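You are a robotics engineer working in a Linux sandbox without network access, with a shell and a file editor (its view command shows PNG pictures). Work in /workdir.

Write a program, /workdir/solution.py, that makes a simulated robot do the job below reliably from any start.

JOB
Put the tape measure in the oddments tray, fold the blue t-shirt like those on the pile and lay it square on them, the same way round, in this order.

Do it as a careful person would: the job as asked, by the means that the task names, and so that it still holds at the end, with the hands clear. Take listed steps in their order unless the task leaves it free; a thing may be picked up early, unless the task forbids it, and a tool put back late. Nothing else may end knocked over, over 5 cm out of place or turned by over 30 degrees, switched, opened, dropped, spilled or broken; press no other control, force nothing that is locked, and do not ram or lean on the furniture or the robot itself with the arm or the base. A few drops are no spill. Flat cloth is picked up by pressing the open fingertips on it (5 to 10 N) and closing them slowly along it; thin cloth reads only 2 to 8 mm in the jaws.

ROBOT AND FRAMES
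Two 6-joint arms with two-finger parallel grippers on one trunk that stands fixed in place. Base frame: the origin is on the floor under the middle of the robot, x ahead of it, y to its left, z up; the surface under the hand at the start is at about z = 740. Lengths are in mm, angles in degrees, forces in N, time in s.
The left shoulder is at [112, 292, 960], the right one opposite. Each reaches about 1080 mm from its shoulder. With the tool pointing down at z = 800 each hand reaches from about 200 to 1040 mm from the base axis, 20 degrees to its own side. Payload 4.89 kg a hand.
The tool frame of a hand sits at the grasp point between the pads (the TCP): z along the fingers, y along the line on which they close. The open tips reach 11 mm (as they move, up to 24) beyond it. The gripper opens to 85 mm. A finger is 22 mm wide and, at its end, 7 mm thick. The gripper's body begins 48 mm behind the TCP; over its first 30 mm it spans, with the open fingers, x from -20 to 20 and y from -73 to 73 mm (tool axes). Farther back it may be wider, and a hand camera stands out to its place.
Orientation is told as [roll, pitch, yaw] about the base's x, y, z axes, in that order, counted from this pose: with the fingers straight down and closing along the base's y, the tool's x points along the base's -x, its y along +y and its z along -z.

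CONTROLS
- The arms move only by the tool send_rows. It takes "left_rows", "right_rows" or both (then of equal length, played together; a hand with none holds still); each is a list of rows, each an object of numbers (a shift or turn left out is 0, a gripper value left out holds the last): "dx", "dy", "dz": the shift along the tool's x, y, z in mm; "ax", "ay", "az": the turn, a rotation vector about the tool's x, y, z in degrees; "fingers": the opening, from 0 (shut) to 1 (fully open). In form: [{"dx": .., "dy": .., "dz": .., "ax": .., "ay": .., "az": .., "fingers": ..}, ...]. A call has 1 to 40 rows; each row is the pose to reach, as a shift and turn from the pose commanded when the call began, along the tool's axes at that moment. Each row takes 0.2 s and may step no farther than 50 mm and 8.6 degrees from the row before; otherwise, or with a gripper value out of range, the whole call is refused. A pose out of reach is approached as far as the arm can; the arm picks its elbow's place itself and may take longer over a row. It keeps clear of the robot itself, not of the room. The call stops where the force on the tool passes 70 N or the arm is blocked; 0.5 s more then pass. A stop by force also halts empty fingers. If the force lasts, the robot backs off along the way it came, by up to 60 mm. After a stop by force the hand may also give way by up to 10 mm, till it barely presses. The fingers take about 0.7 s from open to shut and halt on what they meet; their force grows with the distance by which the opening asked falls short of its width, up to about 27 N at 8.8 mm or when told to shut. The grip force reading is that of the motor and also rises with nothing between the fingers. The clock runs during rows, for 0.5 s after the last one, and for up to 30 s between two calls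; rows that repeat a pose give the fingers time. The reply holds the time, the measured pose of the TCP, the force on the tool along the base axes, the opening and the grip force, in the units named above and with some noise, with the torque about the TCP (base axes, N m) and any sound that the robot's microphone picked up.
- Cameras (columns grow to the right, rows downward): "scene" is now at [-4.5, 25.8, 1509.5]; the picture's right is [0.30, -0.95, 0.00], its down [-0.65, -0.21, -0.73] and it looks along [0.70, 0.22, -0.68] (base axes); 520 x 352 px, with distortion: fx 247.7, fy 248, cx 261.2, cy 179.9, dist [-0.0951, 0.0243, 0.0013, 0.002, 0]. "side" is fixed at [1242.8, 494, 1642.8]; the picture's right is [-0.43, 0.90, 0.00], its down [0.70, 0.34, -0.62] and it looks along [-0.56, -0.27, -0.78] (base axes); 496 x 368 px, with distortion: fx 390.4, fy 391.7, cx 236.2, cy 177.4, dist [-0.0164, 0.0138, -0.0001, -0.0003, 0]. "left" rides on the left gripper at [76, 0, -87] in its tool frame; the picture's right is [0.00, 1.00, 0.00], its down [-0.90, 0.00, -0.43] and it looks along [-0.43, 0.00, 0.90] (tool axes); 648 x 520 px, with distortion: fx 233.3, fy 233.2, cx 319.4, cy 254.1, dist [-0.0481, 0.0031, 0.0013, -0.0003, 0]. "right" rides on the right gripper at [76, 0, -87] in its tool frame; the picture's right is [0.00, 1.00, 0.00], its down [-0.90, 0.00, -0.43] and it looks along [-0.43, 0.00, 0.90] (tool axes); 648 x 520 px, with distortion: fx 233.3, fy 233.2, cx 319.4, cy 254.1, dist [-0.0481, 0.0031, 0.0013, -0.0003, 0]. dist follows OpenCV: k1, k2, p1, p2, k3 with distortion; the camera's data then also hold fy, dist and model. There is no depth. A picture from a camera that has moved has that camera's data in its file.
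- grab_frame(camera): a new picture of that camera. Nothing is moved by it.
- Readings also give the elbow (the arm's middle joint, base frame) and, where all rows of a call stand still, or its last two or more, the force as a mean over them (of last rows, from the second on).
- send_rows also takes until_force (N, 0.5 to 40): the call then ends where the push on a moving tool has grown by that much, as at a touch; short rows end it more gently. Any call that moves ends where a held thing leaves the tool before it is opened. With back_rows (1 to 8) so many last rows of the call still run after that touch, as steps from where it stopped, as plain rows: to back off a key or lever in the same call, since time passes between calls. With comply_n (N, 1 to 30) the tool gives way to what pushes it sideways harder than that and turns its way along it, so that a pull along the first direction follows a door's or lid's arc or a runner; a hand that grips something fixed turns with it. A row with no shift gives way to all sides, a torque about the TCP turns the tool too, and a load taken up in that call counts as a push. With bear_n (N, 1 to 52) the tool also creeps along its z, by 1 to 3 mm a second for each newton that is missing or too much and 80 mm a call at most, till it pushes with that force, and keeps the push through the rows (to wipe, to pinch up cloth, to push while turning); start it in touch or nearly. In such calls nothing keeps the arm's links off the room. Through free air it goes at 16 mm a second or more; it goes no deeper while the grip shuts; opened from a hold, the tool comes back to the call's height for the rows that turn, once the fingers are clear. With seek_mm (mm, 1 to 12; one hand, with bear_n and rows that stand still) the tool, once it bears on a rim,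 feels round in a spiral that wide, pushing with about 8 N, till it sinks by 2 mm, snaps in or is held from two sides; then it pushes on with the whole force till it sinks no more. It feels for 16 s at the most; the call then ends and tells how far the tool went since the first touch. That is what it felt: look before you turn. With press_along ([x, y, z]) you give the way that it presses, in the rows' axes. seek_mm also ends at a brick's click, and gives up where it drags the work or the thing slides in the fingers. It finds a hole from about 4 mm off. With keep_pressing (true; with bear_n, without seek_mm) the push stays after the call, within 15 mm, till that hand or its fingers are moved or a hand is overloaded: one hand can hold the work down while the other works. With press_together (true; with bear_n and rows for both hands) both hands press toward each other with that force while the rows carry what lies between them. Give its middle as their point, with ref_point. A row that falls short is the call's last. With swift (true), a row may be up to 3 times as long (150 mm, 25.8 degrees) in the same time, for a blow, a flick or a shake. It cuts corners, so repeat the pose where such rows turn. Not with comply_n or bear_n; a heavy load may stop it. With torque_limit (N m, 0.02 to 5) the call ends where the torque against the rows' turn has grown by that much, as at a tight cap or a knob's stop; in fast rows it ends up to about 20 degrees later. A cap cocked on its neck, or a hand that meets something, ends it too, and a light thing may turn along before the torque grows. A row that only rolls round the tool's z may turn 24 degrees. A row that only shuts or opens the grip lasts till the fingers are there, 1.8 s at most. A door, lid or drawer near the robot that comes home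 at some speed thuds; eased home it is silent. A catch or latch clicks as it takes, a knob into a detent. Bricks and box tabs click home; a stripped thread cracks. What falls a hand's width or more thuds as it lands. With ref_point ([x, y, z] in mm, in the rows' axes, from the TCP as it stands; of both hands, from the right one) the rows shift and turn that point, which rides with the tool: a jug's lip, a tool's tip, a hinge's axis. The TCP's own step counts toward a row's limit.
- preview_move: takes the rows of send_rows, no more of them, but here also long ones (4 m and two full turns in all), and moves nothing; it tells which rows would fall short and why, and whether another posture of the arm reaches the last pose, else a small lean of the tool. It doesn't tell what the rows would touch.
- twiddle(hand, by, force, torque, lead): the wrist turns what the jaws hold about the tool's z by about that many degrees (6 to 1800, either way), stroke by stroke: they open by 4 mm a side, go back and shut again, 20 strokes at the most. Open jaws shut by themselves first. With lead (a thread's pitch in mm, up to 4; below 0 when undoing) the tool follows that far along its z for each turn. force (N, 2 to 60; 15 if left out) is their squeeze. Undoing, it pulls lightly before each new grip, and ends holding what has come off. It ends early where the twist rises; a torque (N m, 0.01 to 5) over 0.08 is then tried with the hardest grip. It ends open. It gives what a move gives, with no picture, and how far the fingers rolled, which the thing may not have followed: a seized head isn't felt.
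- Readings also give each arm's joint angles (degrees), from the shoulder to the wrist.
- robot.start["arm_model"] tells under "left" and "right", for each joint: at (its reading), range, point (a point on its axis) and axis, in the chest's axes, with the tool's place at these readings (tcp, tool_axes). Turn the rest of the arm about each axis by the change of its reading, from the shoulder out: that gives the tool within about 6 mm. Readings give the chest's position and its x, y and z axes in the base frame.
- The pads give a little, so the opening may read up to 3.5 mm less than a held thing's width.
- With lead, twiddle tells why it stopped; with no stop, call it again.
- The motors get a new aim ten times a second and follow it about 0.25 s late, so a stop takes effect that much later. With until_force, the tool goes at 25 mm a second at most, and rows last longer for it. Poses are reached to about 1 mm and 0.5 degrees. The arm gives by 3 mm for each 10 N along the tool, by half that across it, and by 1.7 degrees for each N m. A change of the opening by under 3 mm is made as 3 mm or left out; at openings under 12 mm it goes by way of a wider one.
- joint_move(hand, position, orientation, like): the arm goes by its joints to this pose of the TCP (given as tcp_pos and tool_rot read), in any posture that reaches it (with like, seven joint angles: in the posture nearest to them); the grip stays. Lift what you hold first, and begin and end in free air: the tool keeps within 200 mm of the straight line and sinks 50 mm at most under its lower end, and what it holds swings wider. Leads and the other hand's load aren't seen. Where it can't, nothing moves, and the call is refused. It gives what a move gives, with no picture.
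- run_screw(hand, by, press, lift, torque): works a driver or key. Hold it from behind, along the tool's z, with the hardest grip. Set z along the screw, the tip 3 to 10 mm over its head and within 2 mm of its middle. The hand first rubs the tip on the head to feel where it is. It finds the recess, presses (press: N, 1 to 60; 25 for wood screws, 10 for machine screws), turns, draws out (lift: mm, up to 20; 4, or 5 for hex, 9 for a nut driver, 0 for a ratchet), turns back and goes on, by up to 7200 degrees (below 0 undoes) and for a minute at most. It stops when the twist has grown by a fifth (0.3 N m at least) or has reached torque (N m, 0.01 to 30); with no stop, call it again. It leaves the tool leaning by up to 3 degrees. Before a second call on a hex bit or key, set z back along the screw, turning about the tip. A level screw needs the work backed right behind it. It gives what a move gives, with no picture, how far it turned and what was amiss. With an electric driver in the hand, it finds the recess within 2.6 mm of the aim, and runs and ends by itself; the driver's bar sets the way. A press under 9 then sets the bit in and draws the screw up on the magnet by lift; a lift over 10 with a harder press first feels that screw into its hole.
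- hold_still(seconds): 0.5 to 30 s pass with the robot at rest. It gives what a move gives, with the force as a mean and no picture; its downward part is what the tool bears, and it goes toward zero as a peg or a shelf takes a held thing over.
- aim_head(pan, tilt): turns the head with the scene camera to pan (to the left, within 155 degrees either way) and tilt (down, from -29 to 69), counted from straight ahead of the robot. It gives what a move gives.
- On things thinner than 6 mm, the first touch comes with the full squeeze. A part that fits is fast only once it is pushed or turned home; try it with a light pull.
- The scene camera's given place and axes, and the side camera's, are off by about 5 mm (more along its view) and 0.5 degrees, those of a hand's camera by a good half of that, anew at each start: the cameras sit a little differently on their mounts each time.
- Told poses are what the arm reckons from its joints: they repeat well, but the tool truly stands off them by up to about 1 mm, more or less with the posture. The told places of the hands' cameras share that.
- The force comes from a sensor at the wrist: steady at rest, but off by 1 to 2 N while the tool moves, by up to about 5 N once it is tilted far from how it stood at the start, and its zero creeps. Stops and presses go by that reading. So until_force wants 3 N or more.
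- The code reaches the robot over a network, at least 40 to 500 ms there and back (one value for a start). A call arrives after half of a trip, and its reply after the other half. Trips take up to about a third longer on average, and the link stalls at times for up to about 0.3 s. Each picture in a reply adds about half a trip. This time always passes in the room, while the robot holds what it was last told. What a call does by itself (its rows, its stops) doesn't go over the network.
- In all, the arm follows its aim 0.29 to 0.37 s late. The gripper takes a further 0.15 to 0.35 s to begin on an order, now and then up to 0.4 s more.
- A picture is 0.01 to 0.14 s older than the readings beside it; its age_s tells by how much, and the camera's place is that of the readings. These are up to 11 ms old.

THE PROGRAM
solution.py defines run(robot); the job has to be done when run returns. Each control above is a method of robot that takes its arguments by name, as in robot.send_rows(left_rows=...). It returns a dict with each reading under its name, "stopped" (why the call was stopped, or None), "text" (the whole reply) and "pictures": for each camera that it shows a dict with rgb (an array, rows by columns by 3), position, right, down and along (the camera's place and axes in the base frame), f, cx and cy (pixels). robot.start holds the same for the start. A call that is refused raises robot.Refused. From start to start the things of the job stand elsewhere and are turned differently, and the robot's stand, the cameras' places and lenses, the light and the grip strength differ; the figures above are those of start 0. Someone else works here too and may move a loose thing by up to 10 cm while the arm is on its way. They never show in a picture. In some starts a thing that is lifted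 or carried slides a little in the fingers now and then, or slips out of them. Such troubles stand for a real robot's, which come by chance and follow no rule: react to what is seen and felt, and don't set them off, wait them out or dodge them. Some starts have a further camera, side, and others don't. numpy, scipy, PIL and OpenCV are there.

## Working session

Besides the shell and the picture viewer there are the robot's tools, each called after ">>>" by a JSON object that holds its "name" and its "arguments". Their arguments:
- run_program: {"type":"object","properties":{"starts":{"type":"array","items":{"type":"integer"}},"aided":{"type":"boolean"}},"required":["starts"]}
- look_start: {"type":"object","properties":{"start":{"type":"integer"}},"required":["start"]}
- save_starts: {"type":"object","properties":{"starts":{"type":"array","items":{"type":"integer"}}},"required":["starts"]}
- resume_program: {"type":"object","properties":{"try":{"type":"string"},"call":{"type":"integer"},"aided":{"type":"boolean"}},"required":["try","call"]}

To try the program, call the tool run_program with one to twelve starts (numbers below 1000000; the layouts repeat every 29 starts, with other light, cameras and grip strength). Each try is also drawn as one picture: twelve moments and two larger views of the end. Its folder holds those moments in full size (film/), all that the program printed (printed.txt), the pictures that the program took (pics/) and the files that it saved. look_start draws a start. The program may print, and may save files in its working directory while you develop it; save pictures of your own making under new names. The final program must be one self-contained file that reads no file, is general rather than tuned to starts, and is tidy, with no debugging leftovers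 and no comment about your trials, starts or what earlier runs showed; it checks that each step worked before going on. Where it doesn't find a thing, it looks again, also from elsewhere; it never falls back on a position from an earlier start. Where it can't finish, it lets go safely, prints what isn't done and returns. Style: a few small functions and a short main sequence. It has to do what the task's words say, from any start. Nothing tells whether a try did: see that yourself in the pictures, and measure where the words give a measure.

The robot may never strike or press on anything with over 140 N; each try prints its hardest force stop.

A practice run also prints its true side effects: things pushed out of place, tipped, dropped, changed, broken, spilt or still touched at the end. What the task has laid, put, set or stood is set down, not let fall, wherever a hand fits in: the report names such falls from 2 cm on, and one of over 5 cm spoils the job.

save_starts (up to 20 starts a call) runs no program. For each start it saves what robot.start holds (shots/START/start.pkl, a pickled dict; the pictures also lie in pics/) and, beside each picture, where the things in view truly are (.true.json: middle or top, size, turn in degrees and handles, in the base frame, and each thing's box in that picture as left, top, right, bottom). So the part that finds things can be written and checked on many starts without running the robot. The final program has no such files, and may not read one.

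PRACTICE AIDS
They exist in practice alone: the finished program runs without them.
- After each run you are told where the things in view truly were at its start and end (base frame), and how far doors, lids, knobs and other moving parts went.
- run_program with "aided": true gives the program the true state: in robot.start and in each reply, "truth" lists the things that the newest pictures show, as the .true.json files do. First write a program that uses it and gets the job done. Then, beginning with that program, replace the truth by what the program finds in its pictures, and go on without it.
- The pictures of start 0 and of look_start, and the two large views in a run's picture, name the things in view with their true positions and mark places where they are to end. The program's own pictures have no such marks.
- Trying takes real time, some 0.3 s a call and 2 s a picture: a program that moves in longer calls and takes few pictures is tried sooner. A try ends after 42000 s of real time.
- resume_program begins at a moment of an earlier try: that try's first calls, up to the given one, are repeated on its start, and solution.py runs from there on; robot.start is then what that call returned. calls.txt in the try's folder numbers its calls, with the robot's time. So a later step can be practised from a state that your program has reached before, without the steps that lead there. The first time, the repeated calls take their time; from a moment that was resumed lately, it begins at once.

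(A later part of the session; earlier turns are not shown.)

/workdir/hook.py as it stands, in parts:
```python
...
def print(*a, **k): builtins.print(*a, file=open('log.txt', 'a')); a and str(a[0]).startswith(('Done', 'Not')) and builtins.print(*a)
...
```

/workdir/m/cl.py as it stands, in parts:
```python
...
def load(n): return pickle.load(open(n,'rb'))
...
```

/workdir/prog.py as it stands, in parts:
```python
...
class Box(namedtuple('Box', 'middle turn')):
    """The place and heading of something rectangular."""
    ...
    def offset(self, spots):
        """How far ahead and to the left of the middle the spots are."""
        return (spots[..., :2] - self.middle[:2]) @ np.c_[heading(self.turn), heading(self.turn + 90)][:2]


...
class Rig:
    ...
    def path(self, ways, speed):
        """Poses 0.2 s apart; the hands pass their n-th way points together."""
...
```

View /workdir/v/t.png

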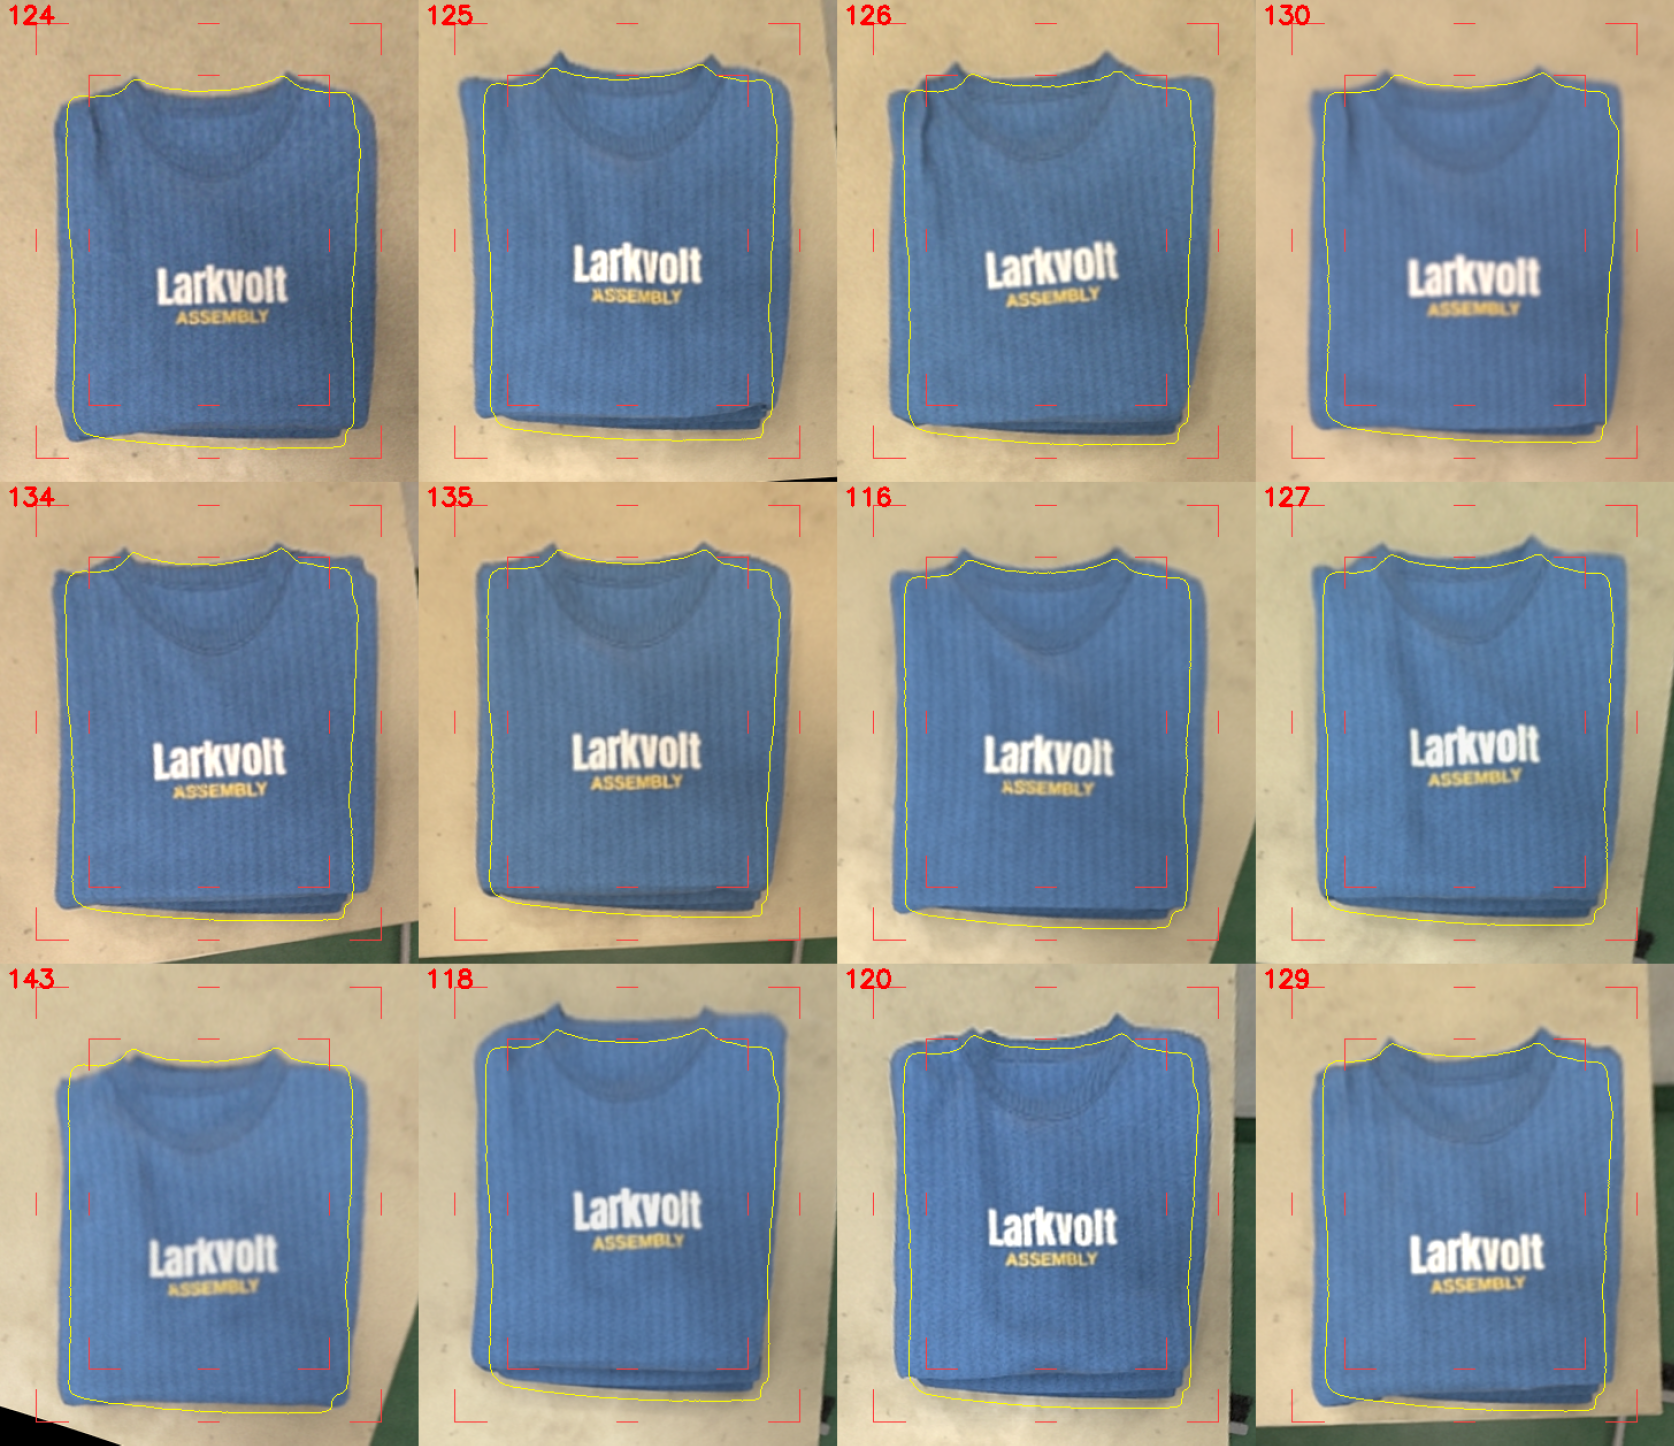

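```bash
cd /workdir && cat > phases.py <<'EOF'
"""python3 phases.py run names starts: truth in the true pile's axes"""
import sys,pickle,os,glob,numpy as np,prog
from prog import Box
run,names=sys.argv[1],sys.argv[2].split(',')
PILES=pickle.load(open('piles.pkl','rb'))
for n in names:
    rows=[]
    for s in sys.argv[3:]:
        d=f'runs/{run}_start{s}'; f=f'{d}/{n}.pkl'
        if not os.path.exists(f): continue
        T=pickle.load(open(f,'rb')).get('truth') or []; sh=[t for t in T if t['name']=='blue works t-shirt']
        c,y,_=PILES[int(s)%29]; b=Box(np.array(c),y)
        if not sh: continue
        t=sh[0]; q=lambda P:[*b.offset(np.array(P)),P[2]-779]
        C=sorted(t['corners'],key=lambda P:np.arctan2(*b.offset(np.array(P))[::-1]))
        r=np.array([q(P) for P in C+[t['neck']]+t['own_corners']]); rows.append(r)
        if os.environ.get('V'): print(n,'%3s'%s,'%5.1f %4d'%(y,c[0]),' | '.join('%4d,%4d,%3d'%tuple(x) for x in r))
    if rows:
        print(n,'mean',' '*9,' | '.join('%4d,%4d,%3d'%tuple(x) for x in np.mean(rows,0).round()))
        print(n,'std ',' '*9,' | '.join('%4d,%4d,%3d'%tuple(x) for x in np.std(rows,0).round()))
EOF
S="124 125 126 130 134 135 116 127 143 118 120 129"; V=1 python3 phases.py 018 g,h,k,l,m $S; echo; python3 phases.py 013 g,h,k,m 87 114 107 109 103 97 92 96 101 106 95; python3 - <<'EOF'
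import pickle
T=pickle.load(open('/workdir/runs/018_start134/inspect1_right.pkl','rb'))['truth']
for t in T: print(t)
EOF
```

```text
g 124  -2.0  915 -141, -37,161 |  173,  23,329 |  146,  60,161 | -180,  76,454 |  147,  19,404 |  127,  46,462 |  148,  47,161 |   43,   8, 36 |   17,  65,362
g 125  -6.0  937 -161, -17,133 |  164,   1,465 |  147,  53,157 | -167,  84,450 |  152,  20,388 |  137,  51,473 |  147,  40,152 |   32,   0, 29 |   47,  75,378
g 126  -2.4  914 -151,  -9,175 |  187,  14,345 |  187,  14,345 | -173,  73,458 |  156,   8,418 |  143,  40,490 |  121,  47,147 |   73,   3, 45 |   27,  65,359
g 130  -6.0  870 -163, -19,141 |  174,  24,323 |  174,  24,323 | -172,  91,471 |  149,  20,397 |  139,  47,456 |  139,  42,139 |   43,   1, 31 |   14,  63,346
g 134  -9.0  830  174,  20,333 |  162,  60,163 | -167,  80,450 | -199,  38,497 |  148,  25,409 |  142,  33,456 |  164,  47,160 |   53,  14, 36 |   28,  60,349
g 135  -3.0  830 -143, -11,140 |  179,  19,328 |  156,  56,152 | -164,  91,451 |  152,  15,402 |  116,  83,531 |  158,  45,146 |   49,  19, 36 |   23,  84,365
g 116  18.0  907 -171,  -2,154 |  172,   1,335 |  146,  46,171 | -176,  81,437 |  147,   9,410 |  121,  35,455 |  148,  35,162 |   40,   3, 44 |   32,  61,355
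g 127   8.0  869 -151, -11,137 |  187,  21,341 |  187,  21,341 | -161,  87,461 |  161,  24,415 |  143,  46,490 |  151,  49,143 |   69,  20, 44 |   40,  72,362
g 143  17.0  951 -146, -22,139 |  163,  19,345 |  135,  51,142 | -201,  63,462 |  132,   8,417 |  133,  49,496 |  138,  39,138 |   51,  -5, 47 |   -2,  81,359
g 118   4.0  874  201,  30,335 |  201,  30,335 | -173,  71,440 | -188,  40,491 |  176,  23,407 |  136,  45,457 |  164,  42,153 |   80,   1, 40 |   42,  61,352
g 120   1.0  889 -146,  -8,139 |  188,  29,329 |  188,  29,329 | -162,  78,442 |  161,  28,402 |  148,  35,505 |  158,  48,148 |   61,  -9, 37 |   50,  69,359
g 129  -2.0  858  171,  21,324 |  166,  56,167 | -191,  80,444 | -202,  38,490 |  145,  29,398 |  131,  50,449 |  168,  46,160 |   47,  17, 29 |   15,  68,355
g mean            -69,  -6,193 |  177,  25,317 |   78,  49,288 | -179,  71,464 |  153,  20,406 |  135,  47,477 |  151,  44,151 |   54,   6, 38 |   28,  69,358
g std             146,  19, 81 |   12,  17, 77 |  149,  22,119 |   15,  20, 19 |   10,   7,  9 |    9,  12, 24 |   13,   4,  8 |   14,   9,  6 |   15,   7,  8
h 124  -2.0  915 -103, -25,  7 | -161,-196,154 |  175,-170,117 |  145, -71,  5 |  148,-168,192 |  129,-145,248 |  146, -83,  2 |   43,   2,  1 |   18,-126,147
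h 125  -6.0  937 -110, -24,  6 | -181,-156,276 |  172,-185,253 |  148, -71,  8 |  159,-168,176 |  142,-135,257 |  146, -83,  2 |   35,   0,  1 |   50,-113,163
h 126  -2.4  914 -130, -63, 26 | -183,-161,276 |  188,-179,137 |   85,   0, 11 |  157,-176,210 |  142,-146,279 |  124, -88, 14 |   75,   6,  5 |   26,-122,146
h 130  -6.0  870 -102,  -7,  7 | -176,-170, 91 |  176,-160,111 |  135, -48,  2 |  150,-162,184 |  138,-137,241 |  135, -48,  2 |   44,  -3,  1 |   11,-121,132
h 134  -9.0  830 -178,-119,238 | -145,-198, 69 |  177,-169,122 |  163, -77, 14 |  152,-160,197 |  145,-152,243 |  163, -80,  2 |   57,   3,  2 |   30,-128,135
h 135  -3.0  830  -94, -10,  8 | -160,-181,121 |  176,-177,115 |  153, -71, 12 |  152,-171,190 |  120,-103,313 |  155, -74,  2 |   47,   1,  1 |   20,-102,150
h 116  18.0  907 -161, -74, 18 | -182,-166,274 |  176,-169,124 |  148, -79,  2 |  151,-164,200 |  124,-154,237 |  148, -79,  2 |   40,   5,  1 |   34,-134,139
h 127   8.0  869  -80, -14,  9 | -194,-146,283 |  189,-162,129 |  147, -50,  5 |  163,-159,203 |  144,-145,274 |  147, -50,  5 |   64,  15,  1 |   39,-120,145
h 143  17.0  951  -93,  -3, 13 | -191,-167,270 |  169,-157,129 |  128, -37,  7 |  139,-171,200 |  139,-136,276 |  128, -37,  7 |   48, -15,  1 |    2,-113,135
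h 118   4.0  874  -62,  -3,  7 | -188,-146,279 |  205,-164,123 |  161, -59,  9 |  179,-166,195 |  135,-139,244 |  161, -59,  9 |   83, -13,  1 |   42,-130,138
h 120   1.0  889  -82, -16,  7 | -197,-138,285 |  187,-172,119 |  152, -56, 13 |  161,-163,193 |  145,-150,293 |  150, -63,  2 |   63,  -2,  1 |   43,-121,146
h 129  -2.0  858 -190,-107,234 | -158,-190,102 |  173,-168,114 |  164, -76,  2 |  149,-154,189 |  131,-134,237 |  164, -76,  2 |   46,  -2,  4 |   15,-116,143
h mean           -116, -39, 48 | -177,-168,207 |  181,-170,133 |  145, -58,  8 |  155,-166,194 |  137,-140,262 |  148, -69,  4 |   54,   0,  2 |   28,-121,143
h std              39,  40, 84 |   16,  19, 86 |   10,   8, 37 |   20,  22,  4 |   10,   6,  9 |    8,  13, 24 |   12,  16,  4 |   14,   8,  1 |   14,   8,  8
k 124  -2.0  915 -176,-140, 23 |  136,-163, -3 |  147, 112, 19 | -195, 137, 21 |  153,   2,  3 |  130,  68,  2 |  142, -73,  1 |   41,  12,  1 |   14, -21, 10
k 125  -6.0  937 -164,-134, 24 |  144,-155,  5 |  147, 130, 22 | -183, 134, 25 |  165,  -4,  2 |  142,  76,  2 |  146, -66,  2 |   34,   2,  1 |   51,  -5, 14
k 126  -2.4  914 -173,-118, 33 |  154,-162, 16 |  147, 126, 27 | -186, 138, 20 |  166,  14,  2 |  151,  91,  5 |  122, -82,  9 |   74,   8,  1 |   18, -29,  7
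k 130  -6.0  870 -176,-128, 28 |  145,-150,  8 |  145, 131, 16 | -191, 137, 18 |  157,   4,  2 |  145,  76,  2 |  135, -47,  2 |   44,  -3,  1 |   14, -23, 16
k 134  -9.0  830 -161,-151, 10 |  168,-151,  2 |  146, 133, 20 | -189, 134, 17 |  158,   9,  7 |  146,  62,  2 |  162, -78,  2 |   54,   8,  1 |   26, -36, 12
k 135  -3.0  830 -167,-122, 32 |  156,-149,  5 |  150, 125, 13 | -175, 141, 27 |  161,   3,  5 |  154,  96,  2 |  152, -70,  2 |   44,   7,  1 |   18, -14, 22
k 116  18.0  907 -174,-132, 32 |  139,-158,  1 |  154, 122, 30 | -186, 135, 22 |  161,   6,  2 |  130,  57,  2 |  147, -78,  2 |   40,   5,  1 |   33, -13, 18
k 127   8.0  869 -162,-125, 25 |  157,-154, 12 |  161, 118, 20 | -185, 134, 17 |  168,  11,  2 |  148,  85, 11 |  146, -46,  2 |   64,  16,  1 |   37, -37, 10
k 143  17.0  951 -184,-125, 27 |  137,-144, 14 |  131, 141, 17 | -195, 143,  9 |  145,  21,  3 |  138,  91,  2 |  129, -34,  2 |   48, -15,  1 |  -10, -23, 14
k 118   4.0  874 -161,-121, 12 |  164,-149, 18 |  148, 133, 42 | -180, 133, 11 |  182,   2,  1 |  136,  66,  2 |  158, -53,  2 |   83, -14,  1 |   38, -30, 14
k 120   1.0  889 -159,-122, 33 |  158,-149, 14 |  157, 130, 20 | -181, 140, 16 |  168,  10,  2 |  161, 103, 13 |  151, -67,  2 |   62,  -1,  1 |   44, -31, 12
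k 129  -2.0  858 -167,-133, 24 |  158,-147,  7 |  134, 130, 18 | -189, 137, 30 |  154,   2,  7 |  134,  57,  1 |  163, -71,  2 |   45,  -2,  2 |   18, -26, 15
k mean           -169,-130, 25 |  152,-153,  8 |  148, 128, 22 | -187, 137, 19 |  162,   7,  3 |  143,  78,  4 |  147, -64,  2 |   53,   2,  1 |   26, -25, 14
k std               8,   9,  7 |   10,   6,  6 |    8,   7,  7 |    6,   3,  6 |    9,   7,  2 |    9,  15,  4 |   12,  14,  2 |   14,  10,  0 |   16,   9,  4
l 124  -2.0  915 -176,-141, 21 |  148,-149, -3 |  128, 142,  7 | -188, 135, 19 |  153,   0,  2 |  129,  65,  2 |  142, -73,  1 |   41,  12,  1 |   14, -22, 10
l 125  -6.0  937 -164,-134, 24 |  144,-155,  5 |  138, 155, 27 | -171, 142, 18 |  165,  -3,  2 |  142,  77,  2 |  146, -66,  2 |   34,   2,  1 |   51,  -5, 13
l 126  -2.4  914 -172,-118, 33 |  154,-164, 12 |  149, 137,  7 | -166, 145, 27 |  167,  12,  2 |  151,  88,  2 |  122, -83,  9 |   74,   8,  1 |   18, -29,  7
l 130  -6.0  870 -176,-129, 27 |  145,-150,  7 |  142, 143, 16 | -179, 141, 10 |  157,   2,  2 |  145,  75,  2 |  135, -47,  2 |   44,  -3,  1 |   14, -24, 16
l 134  -9.0  830 -161,-151, 10 |  168,-151,  0 |  149, 145, 14 | -174, 142, 22 |  158,   8,  6 |  147,  61,  2 |  162, -78,  2 |   54,   8,  1 |   27, -37, 12
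l 135  -3.0  830 -167,-123, 32 |  156,-149,  4 |  148, 141, 23 | -171, 138, 22 |  161,   2,  5 |  151,  94,  2 |  152, -70,  2 |   44,   7,  1 |   17, -15, 22
l 116  18.0  907 -174,-132, 32 |  139,-158,  0 |  141, 145, 25 | -179, 143, 12 |  162,   5,  2 |  129,  56,  2 |  147, -79,  2 |   40,   5,  1 |   33, -14, 17
l 127   8.0  869 -162,-125, 24 |  156,-155, 10 |  145, 140, 24 | -171, 135, 19 |  169,   9,  2 |  147,  75,  2 |  146, -47,  2 |   64,  16,  1 |   37, -37,  9
l 143  17.0  951 -185,-126, 25 |  137,-144, 13 |  126, 154,  9 | -193, 141,  5 |  145,  19,  3 |  138,  90,  2 |  129, -34,  2 |   48, -15,  1 |   -9, -25, 14
l 118   4.0  874 -161,-121, 12 |  164,-150, 17 |  153, 144, 27 | -162, 144, 21 |  184,   0,  0 |  136,  66,  2 |  158, -53,  2 |   83, -14,  1 |   38, -30, 14
l 120   1.0  889 -159,-122, 32 |  158,-150, 14 |  154, 148,  3 | -168, 140, 15 |  169,   9,  2 |  161, 100, 14 |  151, -67,  2 |   62,  -1,  1 |   44, -32, 12
l 129  -2.0  858 -166,-135, 23 |  158,-147,  6 |  136, 142, 15 | -192, 132, 24 |  154,   1,  6 |  133,  57,  1 |  163, -71,  2 |   45,  -3,  3 |   18, -27, 15
l mean           -169,-130, 25 |  153,-152,  7 |  143, 145, 16 | -177, 140, 18 |  162,   6,  3 |  143,  76,  3 |  147, -64,  2 |   53,   2,  1 |   26, -25, 13
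l std               8,   9,  7 |    9,   5,  6 |    9,   5,  8 |   10,   4,  6 |   10,   6,  2 |    9,  14,  3 |   12,  15,  2 |   14,  10,  1 |   16,   9,  4
m 124  -2.0  915 -175,-143, 19 |  149,-149, -3 |  128, 143,  3 | -185, 135, 18 |  153,   0,  2 |  130,  65,  2 |  142, -73,  2 |   41,  12,  1 |   14, -21, 10
m 125  -6.0  937 -164,-137, 17 |  144,-156,  1 |  138, 161, 21 | -168, 145, 15 |  166,  -5,  2 |  141,  76,  2 |  146, -66,  2 |   34,   2,  1 |   51,  -5, 12
m 126  -2.4  914 -169,-120, 28 |  154,-165,  4 |  143, 142, 14 | -164, 144, 28 |  167,  11,  2 |  149,  88,  2 |  121, -84,  8 |   74,   8,  1 |   18, -29,  7
m 130  -6.0  870 -175,-131, 21 |  145,-150,  8 |  141, 149, 10 | -179, 141, 10 |  157,   2,  2 |  145,  76,  2 |  135, -47,  2 |   44,  -3,  1 |   14, -24, 16
m 134  -9.0  830 -160,-152,  7 |  168,-151, -2 |  147, 153,  4 | -179, 142, 14 |  158,   8,  6 |  147,  61,  2 |  162, -79,  2 |   54,   8,  1 |   27, -37, 12
m 135  -3.0  830 -160,-136, 17 |  156,-151,  2 |  148, 141, 20 | -166, 141,  7 |  161,   1,  5 |  149,  89,  2 |  152, -70,  2 |   44,   7,  1 |   17, -15, 22
m 116  18.0  907 -174,-133, 22 |  145,-153,  8 |  142, 150, 18 | -176, 145, 10 |  162,   5,  2 |  130,  56,  2 |  148, -79,  2 |   40,   5,  1 |   33, -14, 17
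m 127   8.0  869 -160,-130, 14 |  156,-156,  9 |  146, 148, 15 | -168, 132, 23 |  170,   8,  2 |  143,  71,  4 |  146, -47,  2 |   64,  16,  1 |   37, -37,  8
m 143  17.0  951 -185,-126, 22 |  137,-147,  5 |  128, 155, 13 | -193, 141,  5 |  145,  19,  3 |  137,  89,  2 |  129, -34,  2 |   48, -15,  1 |   -9, -25, 14
m 118   4.0  874 -160,-123,  7 |  164,-153, 15 |  153, 147,  8 | -159, 145,  6 |  185,  -1,  0 |  136,  66,  2 |  157, -53,  2 |   84, -13,  1 |   39, -30, 14
m 120   1.0  889 -157,-123, 30 |  158,-151, 14 |  152, 148,  8 | -166, 141, 16 |  170,   7,  2 |  159,  88, 11 |  151, -67,  2 |   63,  -1,  1 |   44, -32, 12
m 129  -2.0  858 -165,-141, 18 |  158,-147,  6 |  134, 147, 10 | -183, 139,  9 |  154,   0,  6 |  133,  57,  1 |  163, -71,  2 |   46,  -3,  3 |   18, -27, 15
m mean           -167,-133, 18 |  153,-153,  6 |  142, 149, 12 | -174, 142, 13 |  163,   5,  3 |  142,  74,  3 |  147, -65,  2 |   54,   2,  1 |   26, -25, 13
m std               8,   9,  7 |    9,   5,  5 |    8,   5,  6 |   10,   4,  7 |   10,   6,  2 |    8,  12,  3 |   12,  15,  2 |   14,   9,  1 |   16,   9,  4

g mean           -150, -33,138 |  165,   4,392 |  148,  58,267 | -182,  65,463 |  148,  20,397 |  131,  48,463 |  133,  54,137 |   38,   6, 35 |   25,  66,355
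g std              13,   9,  9 |   12,  17, 66 |   21,  17,128 |   13,  11, 18 |   11,  15, 14 |   17,   9, 25 |   15,  14, 19 |   19,   8,  7 |   16,   6, 15
h mean           -158, -73, 62 | -156,-170,258 |  160,-158,165 |  102, -24,  8 |  148,-156,181 |  127,-136,243 |  121, -29,  4 |   37,  -4,  1 |   20,-125,136
h std              27,  43,102 |   98,  11, 48 |   14,  44, 81 |   61,  30,  5 |   10,  11, 13 |   17,   6, 25 |   15,  30,  4 |   18,   8,  1 |   13,   5, 15
k mean           -167,-122, 37 |  141,-138, 11 |  151, 128, 21 | -184, 140, 20 |  159,   9,  5 |  140,  84,  3 |  124, -25,  2 |   37,  -4,  1 |   27, -11, 18
k std              12,  13,  8 |   12,  10,  5 |   10,   9,  5 |    8,   4,  5 |   11,  10,  3 |   15,  26,  3 |   15,  28,  1 |   18,   8,  0 |   17,  15,  5
m mean           -168,-123, 35 |  143,-137, 13 |  144, 144, 20 | -177, 145, 19 |  159,   5,  3 |  140,  83,  2 |  124, -25,  2 |   37,  -4,  1 |   27, -12, 18
m std              12,  13,  7 |   12,  11,  6 |    9,   7, 11 |   11,   7,  5 |   11,  10,  1 |   16,  27,  0 |   15,  28,  0 |   18,   8,  0 |   17,  15,  6
{'name': 'tape measure', 'centre': [699.0, 644.0, 755.0], 'size': [54.0, 54.0, 22.0], 'yaw': -67.0, 'tilt': 0, 'foot_top_z': [744.0, 766.0]}
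{'name': 'oddments tray', 'top': [700.0, 640.0, 744.0], 'size': [88.0, 88.0], 'yaw': -90.0}
{'name': 'blue works t-shirt', 'centre': [819.0, -169.0, 788.0], 'corners': [[1000.0, -37.0, 783.0], [675.0, 4.0, 793.0], [648.0, -291.0, 786.0], [973.0, -341.0, 777.0]], 'top_z': 807.0, 'own_corners': [[985.0, -127.0, 781.0], [978.0, -269.0, 781.0], [885.0, -165.0, 780.0], [851.0, -206.0, 791.0]], 'lies_open': 0.31, 'neck': [988.0, -181.0, 785.0]}
{'name': 'folded works t-shirt', 'centre': [830.0, -164.0, 769.0], 'size': [286.0, 372.0, 20.0], 'yaw': -99.0, 'tilt': 0, 'foot_top_z': [760.0, 779.0]}
{'name': 'folded works t-shirt', 'centre': [833.0, -175.0, 749.0], 'size': [286.0, 372.0, 20.0], 'yaw': -101.0, 'tilt': 0, 'foot_top_z': [736.0, 762.0]}
```

```bash
cd /workdir && cut -c1-230 runs/018_start118/log.txt; for s in 125 127 143 129; do echo == $s; grep -c . runs/018_start$s/log.txt; grep -E "FALSE|#take_tape|#hem|#waist|#side" runs/018_start$s/log.txt | cut -c1-260; done
```

```text
survey1 t=2.2  l [680, 420, 1129] lean 18 F[0, 0, 0] gap 85.2@0.1 | r [680, -120, 1130] lean 18 F[-1, 0, -1] gap 85.2@0.0
#read_scene Scene(edge=np.float64(597.0), pile=Box(middle=array([878.6, -84.9, 779. ]), turn=4.085616588592529), tray=Box(middle=array([699., 742., 740.]), turn=0.0), tape=array([839.1, -79.1, 779. ]), corners={'left': Box(middle=
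bring_to_tray1 t=5.4  l [680, 420, 1129] lean 18 F[0, 0, 0] gap 85.2@0.1 | r [640, -329, 1101] lean 10 F[0, 0, 0] gap 85.2@0.0
take_tape1 t=9.4  l [840, -78, 910] lean 8 F[1, 0, 1] gap 85.2@0.1 | r [640, -330, 1101] lean 10 F[0, 0, 0] gap 85.2@0.0
take_tape2 t=11.6  l [833, -82, 809] lean 5 F[0, 0, 0] gap 85.2@0.1 | r [640, -330, 1101] lean 10 F[0, 0, 0] gap 85.2@0.0
take_tape3 t=13.8  l [832, -83, 782] lean 5 F[0, 0, 0] gap 85.2@0.0 | r [640, -330, 1101] lean 10 F[-1, 0, 0] gap 85.2@0.0
jaws_take_tape1 t=16.0  l [832, -83, 782] lean 5 F[0, -1, 0] gap 53.5@21.4 | r [640, -330, 1101] lean 10 F[-1, 0, 0] gap 85.2@0.0
#take_tape  tape=[832.6 -82.1 779. ]
bring_to_tray2 t=20.9  l [762, 652, 871] lean 5 F[1, -1, -1] gap 53.5@22.0 | r [640, -330, 1101] lean 10 F[0, 0, 0] gap 85.2@0.1
set_down1 t=23.3  l [698, 744, 781] lean 5 F[0, -1, 0] gap 53.5@21.9 | r [640, -330, 1101] lean 10 F[-1, 0, 0] gap 85.2@0.0
set_down2 FALSE t=26.0 stopped in row 8 (left hand): the force on the tool changed by as much l [698, 744, 747] lean 5 F[0, 0, 1] gap 53.5@22.0 | r [640, -330, 1101] lean 10 F[0, 0, 0] gap 85.2@0.1
89.4, -4.7] right_elbow: [96.0, -416.1, 1383.0] left joints allow a turn about the tool's z of: [180.0, -160.0] chest position: [-0.1, 0.0, 960.1] chest axes: [[1.0, 0.0, 0.0], [0.0, 1.0, 0.0], [0.0, 0.0, 1.0]] head pan, tilt: [18
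jaws_set_down1 t=27.4  l [698, 744, 747] lean 5 F[0, 0, 0] gap 66.5@0.0 | r [640, -330, 1101] lean 10 F[0, 0, 0] gap 85.2@0.0
stow_tape1 t=29.2  l [697, 744, 857] lean 5 F[0, 0, 0] gap 66.5@0.0 | r [640, -330, 1101] lean 10 F[0, 0, 0] gap 85.2@0.1
survey2 t=32.5  l [678, 421, 1130] lean 18 F[1, 1, 0] gap 85.2@0.1 | r [680, -120, 1130] lean 18 F[-1, 0, 0] gap 85.2@0.2
#read_scene Scene(edge=np.float64(597.0), pile=Box(middle=array([878.5, -85. , 779. ]), turn=4.085616588592529), tray=Box(middle=array([698., 742., 740.]), turn=0.0), tape=array([696.2, 748.3, 740. ]), corners={'left': Box(middle=
hem_grips1 t=36.9  l [798, 612, 840] lean 0 F[1, 0, 0] gap 36.0@0.2 | r [840, 203, 840] lean 21 F[-1, 0, 0] gap 36.0@0.1
#hem_grips  corners={'left': Box(middle=array([791.7, 642.4, 740. ]), turn=np.float64(-17.389929977335598)), 'right': Box(middle=array([843. , 173.1, 740. ]), turn=np.float64(33.36884126809018))} seen={'left': Box(middle=array([79
spread_pinch1 t=39.7  l [800, 612, 745] lean 0 F[1, 0, 0] gap 36.0@0.1 | r [841, 211, 749] lean 22 F[-1, 0, 1] gap 36.0@0.1
jaws_spread_pinch1 t=46.1  l [801, 612, 743] lean 0 F[-1, -1, 6] gap 6.0@3.4 | r [843, 214, 746] lean 21 F[-1, 0, 6] gap 4.0@21.6
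jaws_spread_pinch2 t=48.3  l [801, 612, 743] lean 0 F[1, -1, 2] gap 4.0@21.6 | r [843, 214, 746] lean 21 F[-1, -1, 6] gap 4.0@21.4
spread_pinch2 t=49.9  l [799, 612, 796] lean 0 F[0, -1, 0] gap 4.0@22.2 | r [840, 211, 799] lean 22 F[-1, 0, -1] gap 4.0@21.7
spread1 t=55.2  l [684, 518, 1470] lean 45 F[0, -3, -1] gap 4.0@21.8 | r [685, 75, 1469] lean 55 F[-2, 1, -3] gap 4.0@22.1
    a {'own_corners': [[680.0, 531.0, 1453.0], [676.0, 65.0, 1449.0], [690.0, 67.0, 912.0], [686.0, 543.0, 966.0]], 'neck': [698.0, 326.0, 824.0], 'top_z': 1489.0, 'lies_open': 0.09, 'corners': [[748.0, 51.0, 909.0], [733.0, 586.0
spread2 t=58.3  l [935, 520, 1306] lean 45 F[0, -2, -1] gap 4.0@21.9 | r [933, 76, 1305] lean 71 F[-2, 2, -2] gap 4.0@21.9
spread3 t=64.0  l [522, 520, 610] lean 15 F[0, -2, 0] gap 4.0@21.4 | r [523, 77, 609] lean 15 F[-1, 1, 0] gap 4.0@21.2
    b {'own_corners': [[510.0, 532.0, 599.0], [504.0, 67.0, 597.0], [930.0, 64.0, 741.0], [908.0, 542.0, 744.0]], 'neck': [810.0, 314.0, 742.0], 'top_z': 790.0, 'lies_open': 0.62, 'corners': [[971.0, 70.0, 755.0], [970.0, 550.0, 7
jaws_spread1 t=66.0  l [522, 520, 610] lean 15 F[0, 0, 0] gap 42.8@0.1 | r [524, 77, 609] lean 15 F[-1, 0, -1] gap 42.8@0.0
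spread4 t=68.7  l [477, 519, 880] lean 10 F[0, 0, 0] gap 42.8@0.2 | r [477, 75, 880] lean 10 F[-1, 0, 0] gap 42.8@0.0
#spread  top=565 foot=369.0
waist_grips1 t=72.1  l [885, 366, 1048] lean 10 F[0, 0, -1] gap 42.8@0.1 | r [674, 37, 970] lean 10 F[-1, 0, 0] gap 42.8@0.1
#waist_grips  due=[884.  296.8 750. ] mark=Box(middle=array([880., 298., 750.]), turn=0.0)
double_pinch1 t=76.5  l [731, 505, 747] lean 0 F[0, 0, 0] gap 50.8@0.3 | r [732, 94, 746] lean 0 F[0, 0, 1] gap 50.8@0.0
jaws_double_pinch1 t=80.3  l [732, 506, 744] lean 0 F[1, 0, 6] gap 4.5@12.5 | r [732, 94, 743] lean 0 F[-1, -1, 6] gap 3.5@21.5
jaws_double_pinch2 t=82.4  l [732, 506, 747] lean 0 F[0, 0, 2] gap 4.0@22.2 | r [732, 94, 743] lean 0 F[-1, -1, 7] gap 3.5@22.2
double_pinch2 t=84.0  l [730, 503, 794] lean 0 F[1, 0, -1] gap 4.0@21.4 | r [731, 93, 796] lean 0 F[0, 0, 0] gap 3.5@22.1
    c {'own_corners': [[576.0, 539.0, 580.0], [577.0, 66.0, 583.0], [914.0, 62.0, 741.0], [877.0, 542.0, 745.0]], 'neck': [794.0, 312.0, 742.0], 'top_z': 814.0, 'lies_open': 0.49, 'corners': [[956.0, 66.0, 756.0], [939.0, 555.0, 7
double1 t=90.0  l [1072, 194, 1124] lean 55 F[1, -1, -1] gap 3.5@22.0 | r [1070, -214, 1125] lean 55 F[-1, -1, -2] gap 3.5@21.6
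    d {'own_corners': [[1059.0, 232.0, 817.0], [1036.0, -235.0, 821.0], [1089.0, -261.0, 899.0], [1077.0, 219.0, 904.0]], 'neck': [1079.0, -3.0, 786.0], 'top_z': 1135.0, 'lies_open': 0.12, 'corners': [[1137.0, -273.0, 896.0], [111
double2 t=94.7  l [615, 193, 760] lean 25 F[2, -1, 0] gap 3.5@21.9 | r [615, -212, 759] lean 25 F[0, 0, 0] gap 3.5@21.6
jaws_double1 t=96.3  l [615, 193, 760] lean 25 F[2, -1, 0] gap 32.8@0.1 | r [615, -212, 759] lean 25 F[-1, 0, -1] gap 32.5@0.0
double3 t=97.9  l [605, 193, 827] lean 25 F[2, 0, -1] gap 32.8@0.0 | r [604, -211, 826] lean 25 F[-1, 0, -1] gap 32.5@0.0
    e {'own_corners': [[909.0, 236.0, 743.0], [904.0, -236.0, 760.0], [833.0, -261.0, 741.0], [827.0, 218.0, 745.0]], 'neck': [952.0, 4.0, 781.0], 'top_z': 797.0, 'lies_open': 0.48, 'corners': [[904.0, -236.0, 760.0], [909.0, 236.
#double  fold=[615.   -9.8 740. ] far=1070.0
side_grips1 t=101.9  l [705, 270, 1070] lean 14 F[1, 0, -1] gap 84.8@0.0 | r [706, -20, 1070] lean 14 F[-1, 0, 0] gap 85.2@0.1
side_grips2 t=104.8  l [614, 255, 943] lean 18 F[1, 0, 0] gap 84.8@0.0 | r [846, 45, 942] lean 18 F[-1, 0, 0] gap 85.2@0.1
#side_grips  near=594.0 far=926.0 mark=Box(middle=array([755.6,  -1. , 782. ]), turn=1.005086064338684) shoulder=922.6485454368295 hem=895.3514545631705 first=[614. 144. 742.] second=[875.4 135.  742. ]
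stack_pinch1 t=107.2  l [614, 144, 750] lean 18 F[1, 0, 0] gap 43.2@0.1 | r [877, 135, 751] lean 19 F[-1, 0, 0] gap 76.5@0.0
jaws_stack_pinch1 t=111.7  l [617, 143, 748] lean 18 F[2, 0, 6] gap 4.0@21.9 | r [880, 136, 747] lean 19 F[-2, -2, 7] gap 7.2@11.9
jaws_stack_pinch2 t=118.5  l [617, 143, 748] lean 18 F[3, 0, 7] gap 4.0@21.9 | r [879, 136, 748] lean 19 F[-2, 0, 1] gap 6.8@11.7
stack_pinch2 t=120.2  l [614, 145, 802] lean 18 F[2, 0, -1] gap 4.0@21.9 | r [875, 135, 799] lean 19 F[-2, 0, -1] gap 6.8@10.7
    f {'own_corners': [[909.0, 189.0, 742.0], [913.0, -226.0, 780.0], [835.0, -257.0, 741.0], [830.0, 172.0, 751.0]], 'neck': [951.0, 27.0, 781.0], 'top_z': 828.0, 'lies_open': 0.43, 'corners': [[913.0, -226.0, 780.0], [909.0, 189
stack1 t=124.9  l [704, -54, 1283] lean 40 F[4, 0, 1] gap 4.0@21.6 | r [972, -46, 1295] lean 68 F[-4, 0, -2] gap 6.8@10.5
    g {'own_corners': [[1007.0, -27.0, 1236.0], [1035.0, -28.0, 932.0], [954.0, -75.0, 819.0], [912.0, -18.0, 1131.0]], 'neck': [1048.0, -46.0, 1186.0], 'top_z': 1328.0, 'lies_open': 0.08, 'corners': [[1073.0, -38.0, 1114.0], [107
stack2 t=128.3  l [717, -240, 1071] lean 37 F[4, 0, 1] gap 4.0@21.8 | r [988, -235, 1082] lean 66 F[-5, 0, -1] gap 6.8@10.5
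    h {'own_corners': [[1019.0, -212.0, 1023.0], [1039.0, -130.0, 788.0], [958.0, -90.0, 780.0], [925.0, -209.0, 917.0]], 'neck': [1065.0, -236.0, 974.0], 'top_z': 1115.0, 'lies_open': 0.16, 'corners': [[1090.0, -232.0, 902.0], [1
stack3 t=132.2  l [708, 37, 802] lean 29 F[4, -1, 2] gap 4.0@22.1 | r [979, 44, 801] lean 29 F[-3, -1, 0] gap 6.8@10.9
    k {'own_corners': [[1006.0, -6.0, 781.0], [1036.0, -124.0, 781.0], [958.0, -91.0, 780.0], [915.0, -110.0, 793.0]], 'neck': [1056.0, -67.0, 780.0], 'top_z': 833.0, 'lies_open': 0.28, 'corners': [[1049.0, -220.0, 797.0], [1013.0
jaws_stack1 t=134.1  l [708, 37, 801] lean 28 F[1, 0, 1] gap 32.0@0.0 | r [980, 44, 802] lean 29 F[-1, 0, 0] gap 32.8@0.0
stack4 t=135.7  l [700, 47, 868] lean 28 F[1, 0, 0] gap 32.0@0.0 | r [970, 39, 868] lean 29 F[-1, 0, -1] gap 32.8@0.0
stack5 t=138.3  l [729, 246, 1058] lean 18 F[1, 0, 0] gap 32.0@0.1 | r [970, 39, 868] lean 29 F[-1, 0, -1] gap 32.8@0.0
    l {'own_corners': [[1006.0, -6.0, 781.0], [1036.0, -124.0, 781.0], [958.0, -91.0, 780.0], [915.0, -110.0, 793.0]], 'neck': [1058.0, -69.0, 779.0], 'top_z': 821.0, 'lies_open': 0.29, 'corners': [[1049.0, -221.0, 796.0], [1017.0
pat1 t=140.6  l [729, 246, 1058] lean 18 F[1, 0, 1] gap 32.0@0.0 | r [980, 28, 792] lean 28 F[-3, -1, 8] gap 33.2@1.6
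pat2 t=144.9  l [729, 246, 1058] lean 18 F[1, 0, 0] gap 32.0@0.0 | r [996, -183, 788] lean 13 F[-2, -1, 10] gap 32.5@1.6
pat3 t=148.8  l [729, 246, 1058] lean 18 F[1, 0, 0] gap 32.0@0.0 | r [900, 23, 788] lean 10 F[-3, 0, 11] gap 33.2@1.7
pat4 t=152.6  l [729, 246, 1059] lean 18 F[1, 0, 0] gap 32.0@0.0 | r [916, -189, 787] lean 10 F[-4, 0, 13] gap 33.2@1.5
pat5 t=156.6  l [729, 246, 1058] lean 18 F[1, 0, 0] gap 32.0@0.1 | r [822, 18, 788] lean 10 F[-2, -1, 13] gap 33.2@1.7
pat6 t=160.5  l [729, 246, 1059] lean 18 F[0, 0, 0] gap 32.0@0.0 | r [836, -194, 787] lean 10 F[-4, 0, 16] gap 33.5@1.7
pat7 t=164.6  l [729, 246, 1059] lean 18 F[1, 0, 0] gap 32.0@0.1 | r [741, 12, 787] lean 10 F[-3, 1, 16] gap 33.5@1.8
pat8 t=168.5  l [729, 246, 1058] lean 18 F[1, 0, 0] gap 32.0@0.0 | r [756, -201, 788] lean 10 F[-3, 0, 14] gap 33.5@2.2
pat9 t=170.3  l [729, 246, 1058] lean 18 F[1, 0, 0] gap 32.0@0.0 | r [755, -201, 881] lean 10 F[-1, 0, 0] gap 32.5@0.0
inspect1 t=172.9  l [729, 246, 1058] lean 18 F[1, 0, 0] gap 32.0@0.2 | r [817, -85, 1139] lean 9 F[-1, 0, 0] gap 85.2@0.2
    m {'own_corners': [[1006.0, -6.0, 781.0], [1035.0, -124.0, 781.0], [959.0, -90.0, 780.0], [916.0, -110.0, 793.0]], 'neck': [1059.0, -71.0, 779.0], 'top_z': 811.0, 'lies_open': 0.3, 'corners': [[1049.0, -224.0, 794.0], [1017.0,
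#inspect  mark=Box(middle=array([868. , -90.5, 804. ]), turn=5.1021647453308105) centred=True
Done: the tape measure is in the tray and the t-shirt lies folded on the pile.
== 125
88
#take_tape  tape=[ 903.3 -165.9  779. ]
set_down2 FALSE t=19.4 stopped in row 8 (right hand): the force on the tool changed by as muc l [680, 420, 1130] lean 18 F[0, 0, 0] gap 85.2@0.1 | r [838, -99, 781] lean 1 F[0, 0, 0] gap 53.3@43.3
#take_tape  tape=[833.8 -99.9 779. ]
set_down4 FALSE t=48.8 stopped in row 7 (left hand): the force on the tool changed by as much l [750, 642, 748] lean 7 F[0, 0, 0] gap 53.6@43.5 | r [640, -329, 1100] lean 10 F[0, 0, 0] gap 85.2@0.0
#hem_grips  corners={'left': Box(middle=array([850.7, 488.8, 740. ]), turn=np.float64(-30.1603252614333)), 'right': Box(middle=array([829.8,  25.5, 740. ]), turn=np.float64(19.003375311699585))} seen={'left': Box(middle=array([847.6, 490.5, 740. ]), turn=np.fl
#waist_grips  due=[934.7 229.7 750. ] mark=Box(middle=array([938.2, 219.6, 750. ]), turn=-1.3639297485351562)
#side_grips  near=652.0 far=976.0 mark=Box(middle=array([ 806.8, -109. ,  782. ]), turn=-1.8778762817382812) shoulder=979.4896607962867 hem=954.5103392037133 first=[672.  36. 742.] second=[934.5  21.3 742. ]
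== 127
86
#take_tape  tape=[ 827.  -142.8  779. ]
bring_to_tray2 FALSE t=18.9 stopped in row 6 (left hand): the held thing left the tool; the comman l [813, 28, 826] lean 11 F[0, 0, 0] gap 0.0@12.2 | r [640, -329, 1100] lean 10 F[0, 0, -1] gap 85.2@0.0
#take_tape  tape=[ 830.3 -117.8  779. ]
set_down2 FALSE t=47.6 stopped in row 7 (left hand): the force on the tool changed by as much l [700, 692, 753] lean 8 F[0, 0, 1] gap 53.3@20.6 | r [640, -330, 1100] lean 10 F[-1, 0, -1] gap 85.2@0.1
#hem_grips  corners={'left': Box(middle=array([863.8, 589. , 740. ]), turn=np.float64(-43.1841904329752)), 'right': Box(middle=array([726.9, 140.1, 740. ]), turn=np.float64(6.557575891896214))} seen={'left': Box(middle=array([860.7, 594.2, 740. ]), turn=np.flo
#waist_grips  due=[884. 239. 750.] mark=Box(middle=array([892.9, 238. , 750. ]), turn=1.123302698135376)
#side_grips  near=594.0 far=922.0 mark=Box(middle=array([747.7, -61.8, 782. ]), turn=4.014175891876221) shoulder=908.7367792626628 hem=909.2632207373372 first=[614.   83.2 742. ] second=[889.3  80.1 742. ]
pat7 FALSE t=179.2 stopped in row 5 (right hand): the held thing left the tool; the comma l [718, 180, 1059] lean 18 F[0, 0, -1] gap 31.9@0.1 | r [824, -247, 860] lean 10 F[0, 0, -1] gap 31.9@0.0
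== 143
97
#take_tape  tape=[ 908.6 -170.9  779. ]
set_down2 FALSE t=21.7 stopped in row 8 (right hand): the force on the tool changed by as muc l [680, 420, 1130] lean 18 F[0, 0, 0] gap 85.0@0.0 | r [816, -139, 781] lean 0 F[0, 0, 1] gap 53.4@27.3
#take_tape  tape=[ 823.1 -139.8  779. ]
#take_tape  tape=[ 873.1 -184.1  779. ]
set_down4 FALSE t=79.0 stopped in row 8 (left hand): the force on the tool changed by as much l [753, 652, 750] lean 23 F[-1, -2, 3] gap 53.4@26.6 | r [640, -330, 1101] lean 10 F[0, 0, 0] gap 85.0@0.1
#hem_grips  corners={'left': Box(middle=array([792. , 484.6, 740. ]), turn=np.float64(-21.402755845802602)), 'right': Box(middle=array([800.4,  15.3, 740. ]), turn=np.float64(26.487543030217168))} seen={'left': Box(middle=array([791.6, 481.9, 740. ]), turn=np.
#waist_grips  due=[933.7 231.7 750. ] mark=Box(middle=array([948.6, 231.3, 750. ]), turn=1.1017061471939087)
#side_grips  near=660.0 far=982.0 mark=Box(middle=array([789.8, -72.4, 782. ]), turn=7.2750043869018555) shoulder=944.4044562708168 hem=982.0 first=[680.   72.6 742. ] second=[941.4  76.  742. ]
pat4 FALSE t=207.0 stopped in row 5 (right hand): the held thing left the tool; the comma l [794, 162, 1058] lean 18 F[-1, 0, 0] gap 32.8@0.2 | r [945, -77, 861] lean 11 F[0, 0, 0] gap 32.4@0.0
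== 129
86
#take_tape  tape=[ 819.3 -146.8  779. ]
bring_to_tray2 FALSE t=19.2 stopped in row 8 (left hand): the held thing left the tool; the comman l [819, 79, 826] lean 8 F[0, 0, 0] gap 4.4@1.9 | r [640, -329, 1099] lean 10 F[0, 0, 0] gap 85.2@0.0
#take_tape  tape=[820.9 -64.  779. ]
set_down2 FALSE t=48.4 stopped in row 8 (left hand): the force on the tool changed by as much l [753, 691, 746] lean 0 F[0, 0, 1] gap 53.6@33.6 | r [640, -330, 1100] lean 10 F[0, 0, 0] gap 85.2@0.2
#hem_grips  corners={'left': Box(middle=array([830.9, 604.9, 740. ]), turn=np.float64(-32.764900665033224)), 'right': Box(middle=array([787.7, 143.6, 740. ]), turn=np.float64(17.18593999754959))} seen={'left': Box(middle=array([827.9, 606.4, 740. ]), turn=np.f
#waist_grips  due=[927.9 244.  750. ] mark=Box(middle=array([941., 245., 750.]), turn=0.0)
#side_grips  near=666.0 far=982.0 mark=Box(middle=array([804.5, -80.7, 782. ]), turn=1.1017061471939087) shoulder=971.3215145691153 hem=982.0 first=[686.   64.3 742. ] second=[962.   55.5 742. ]
```

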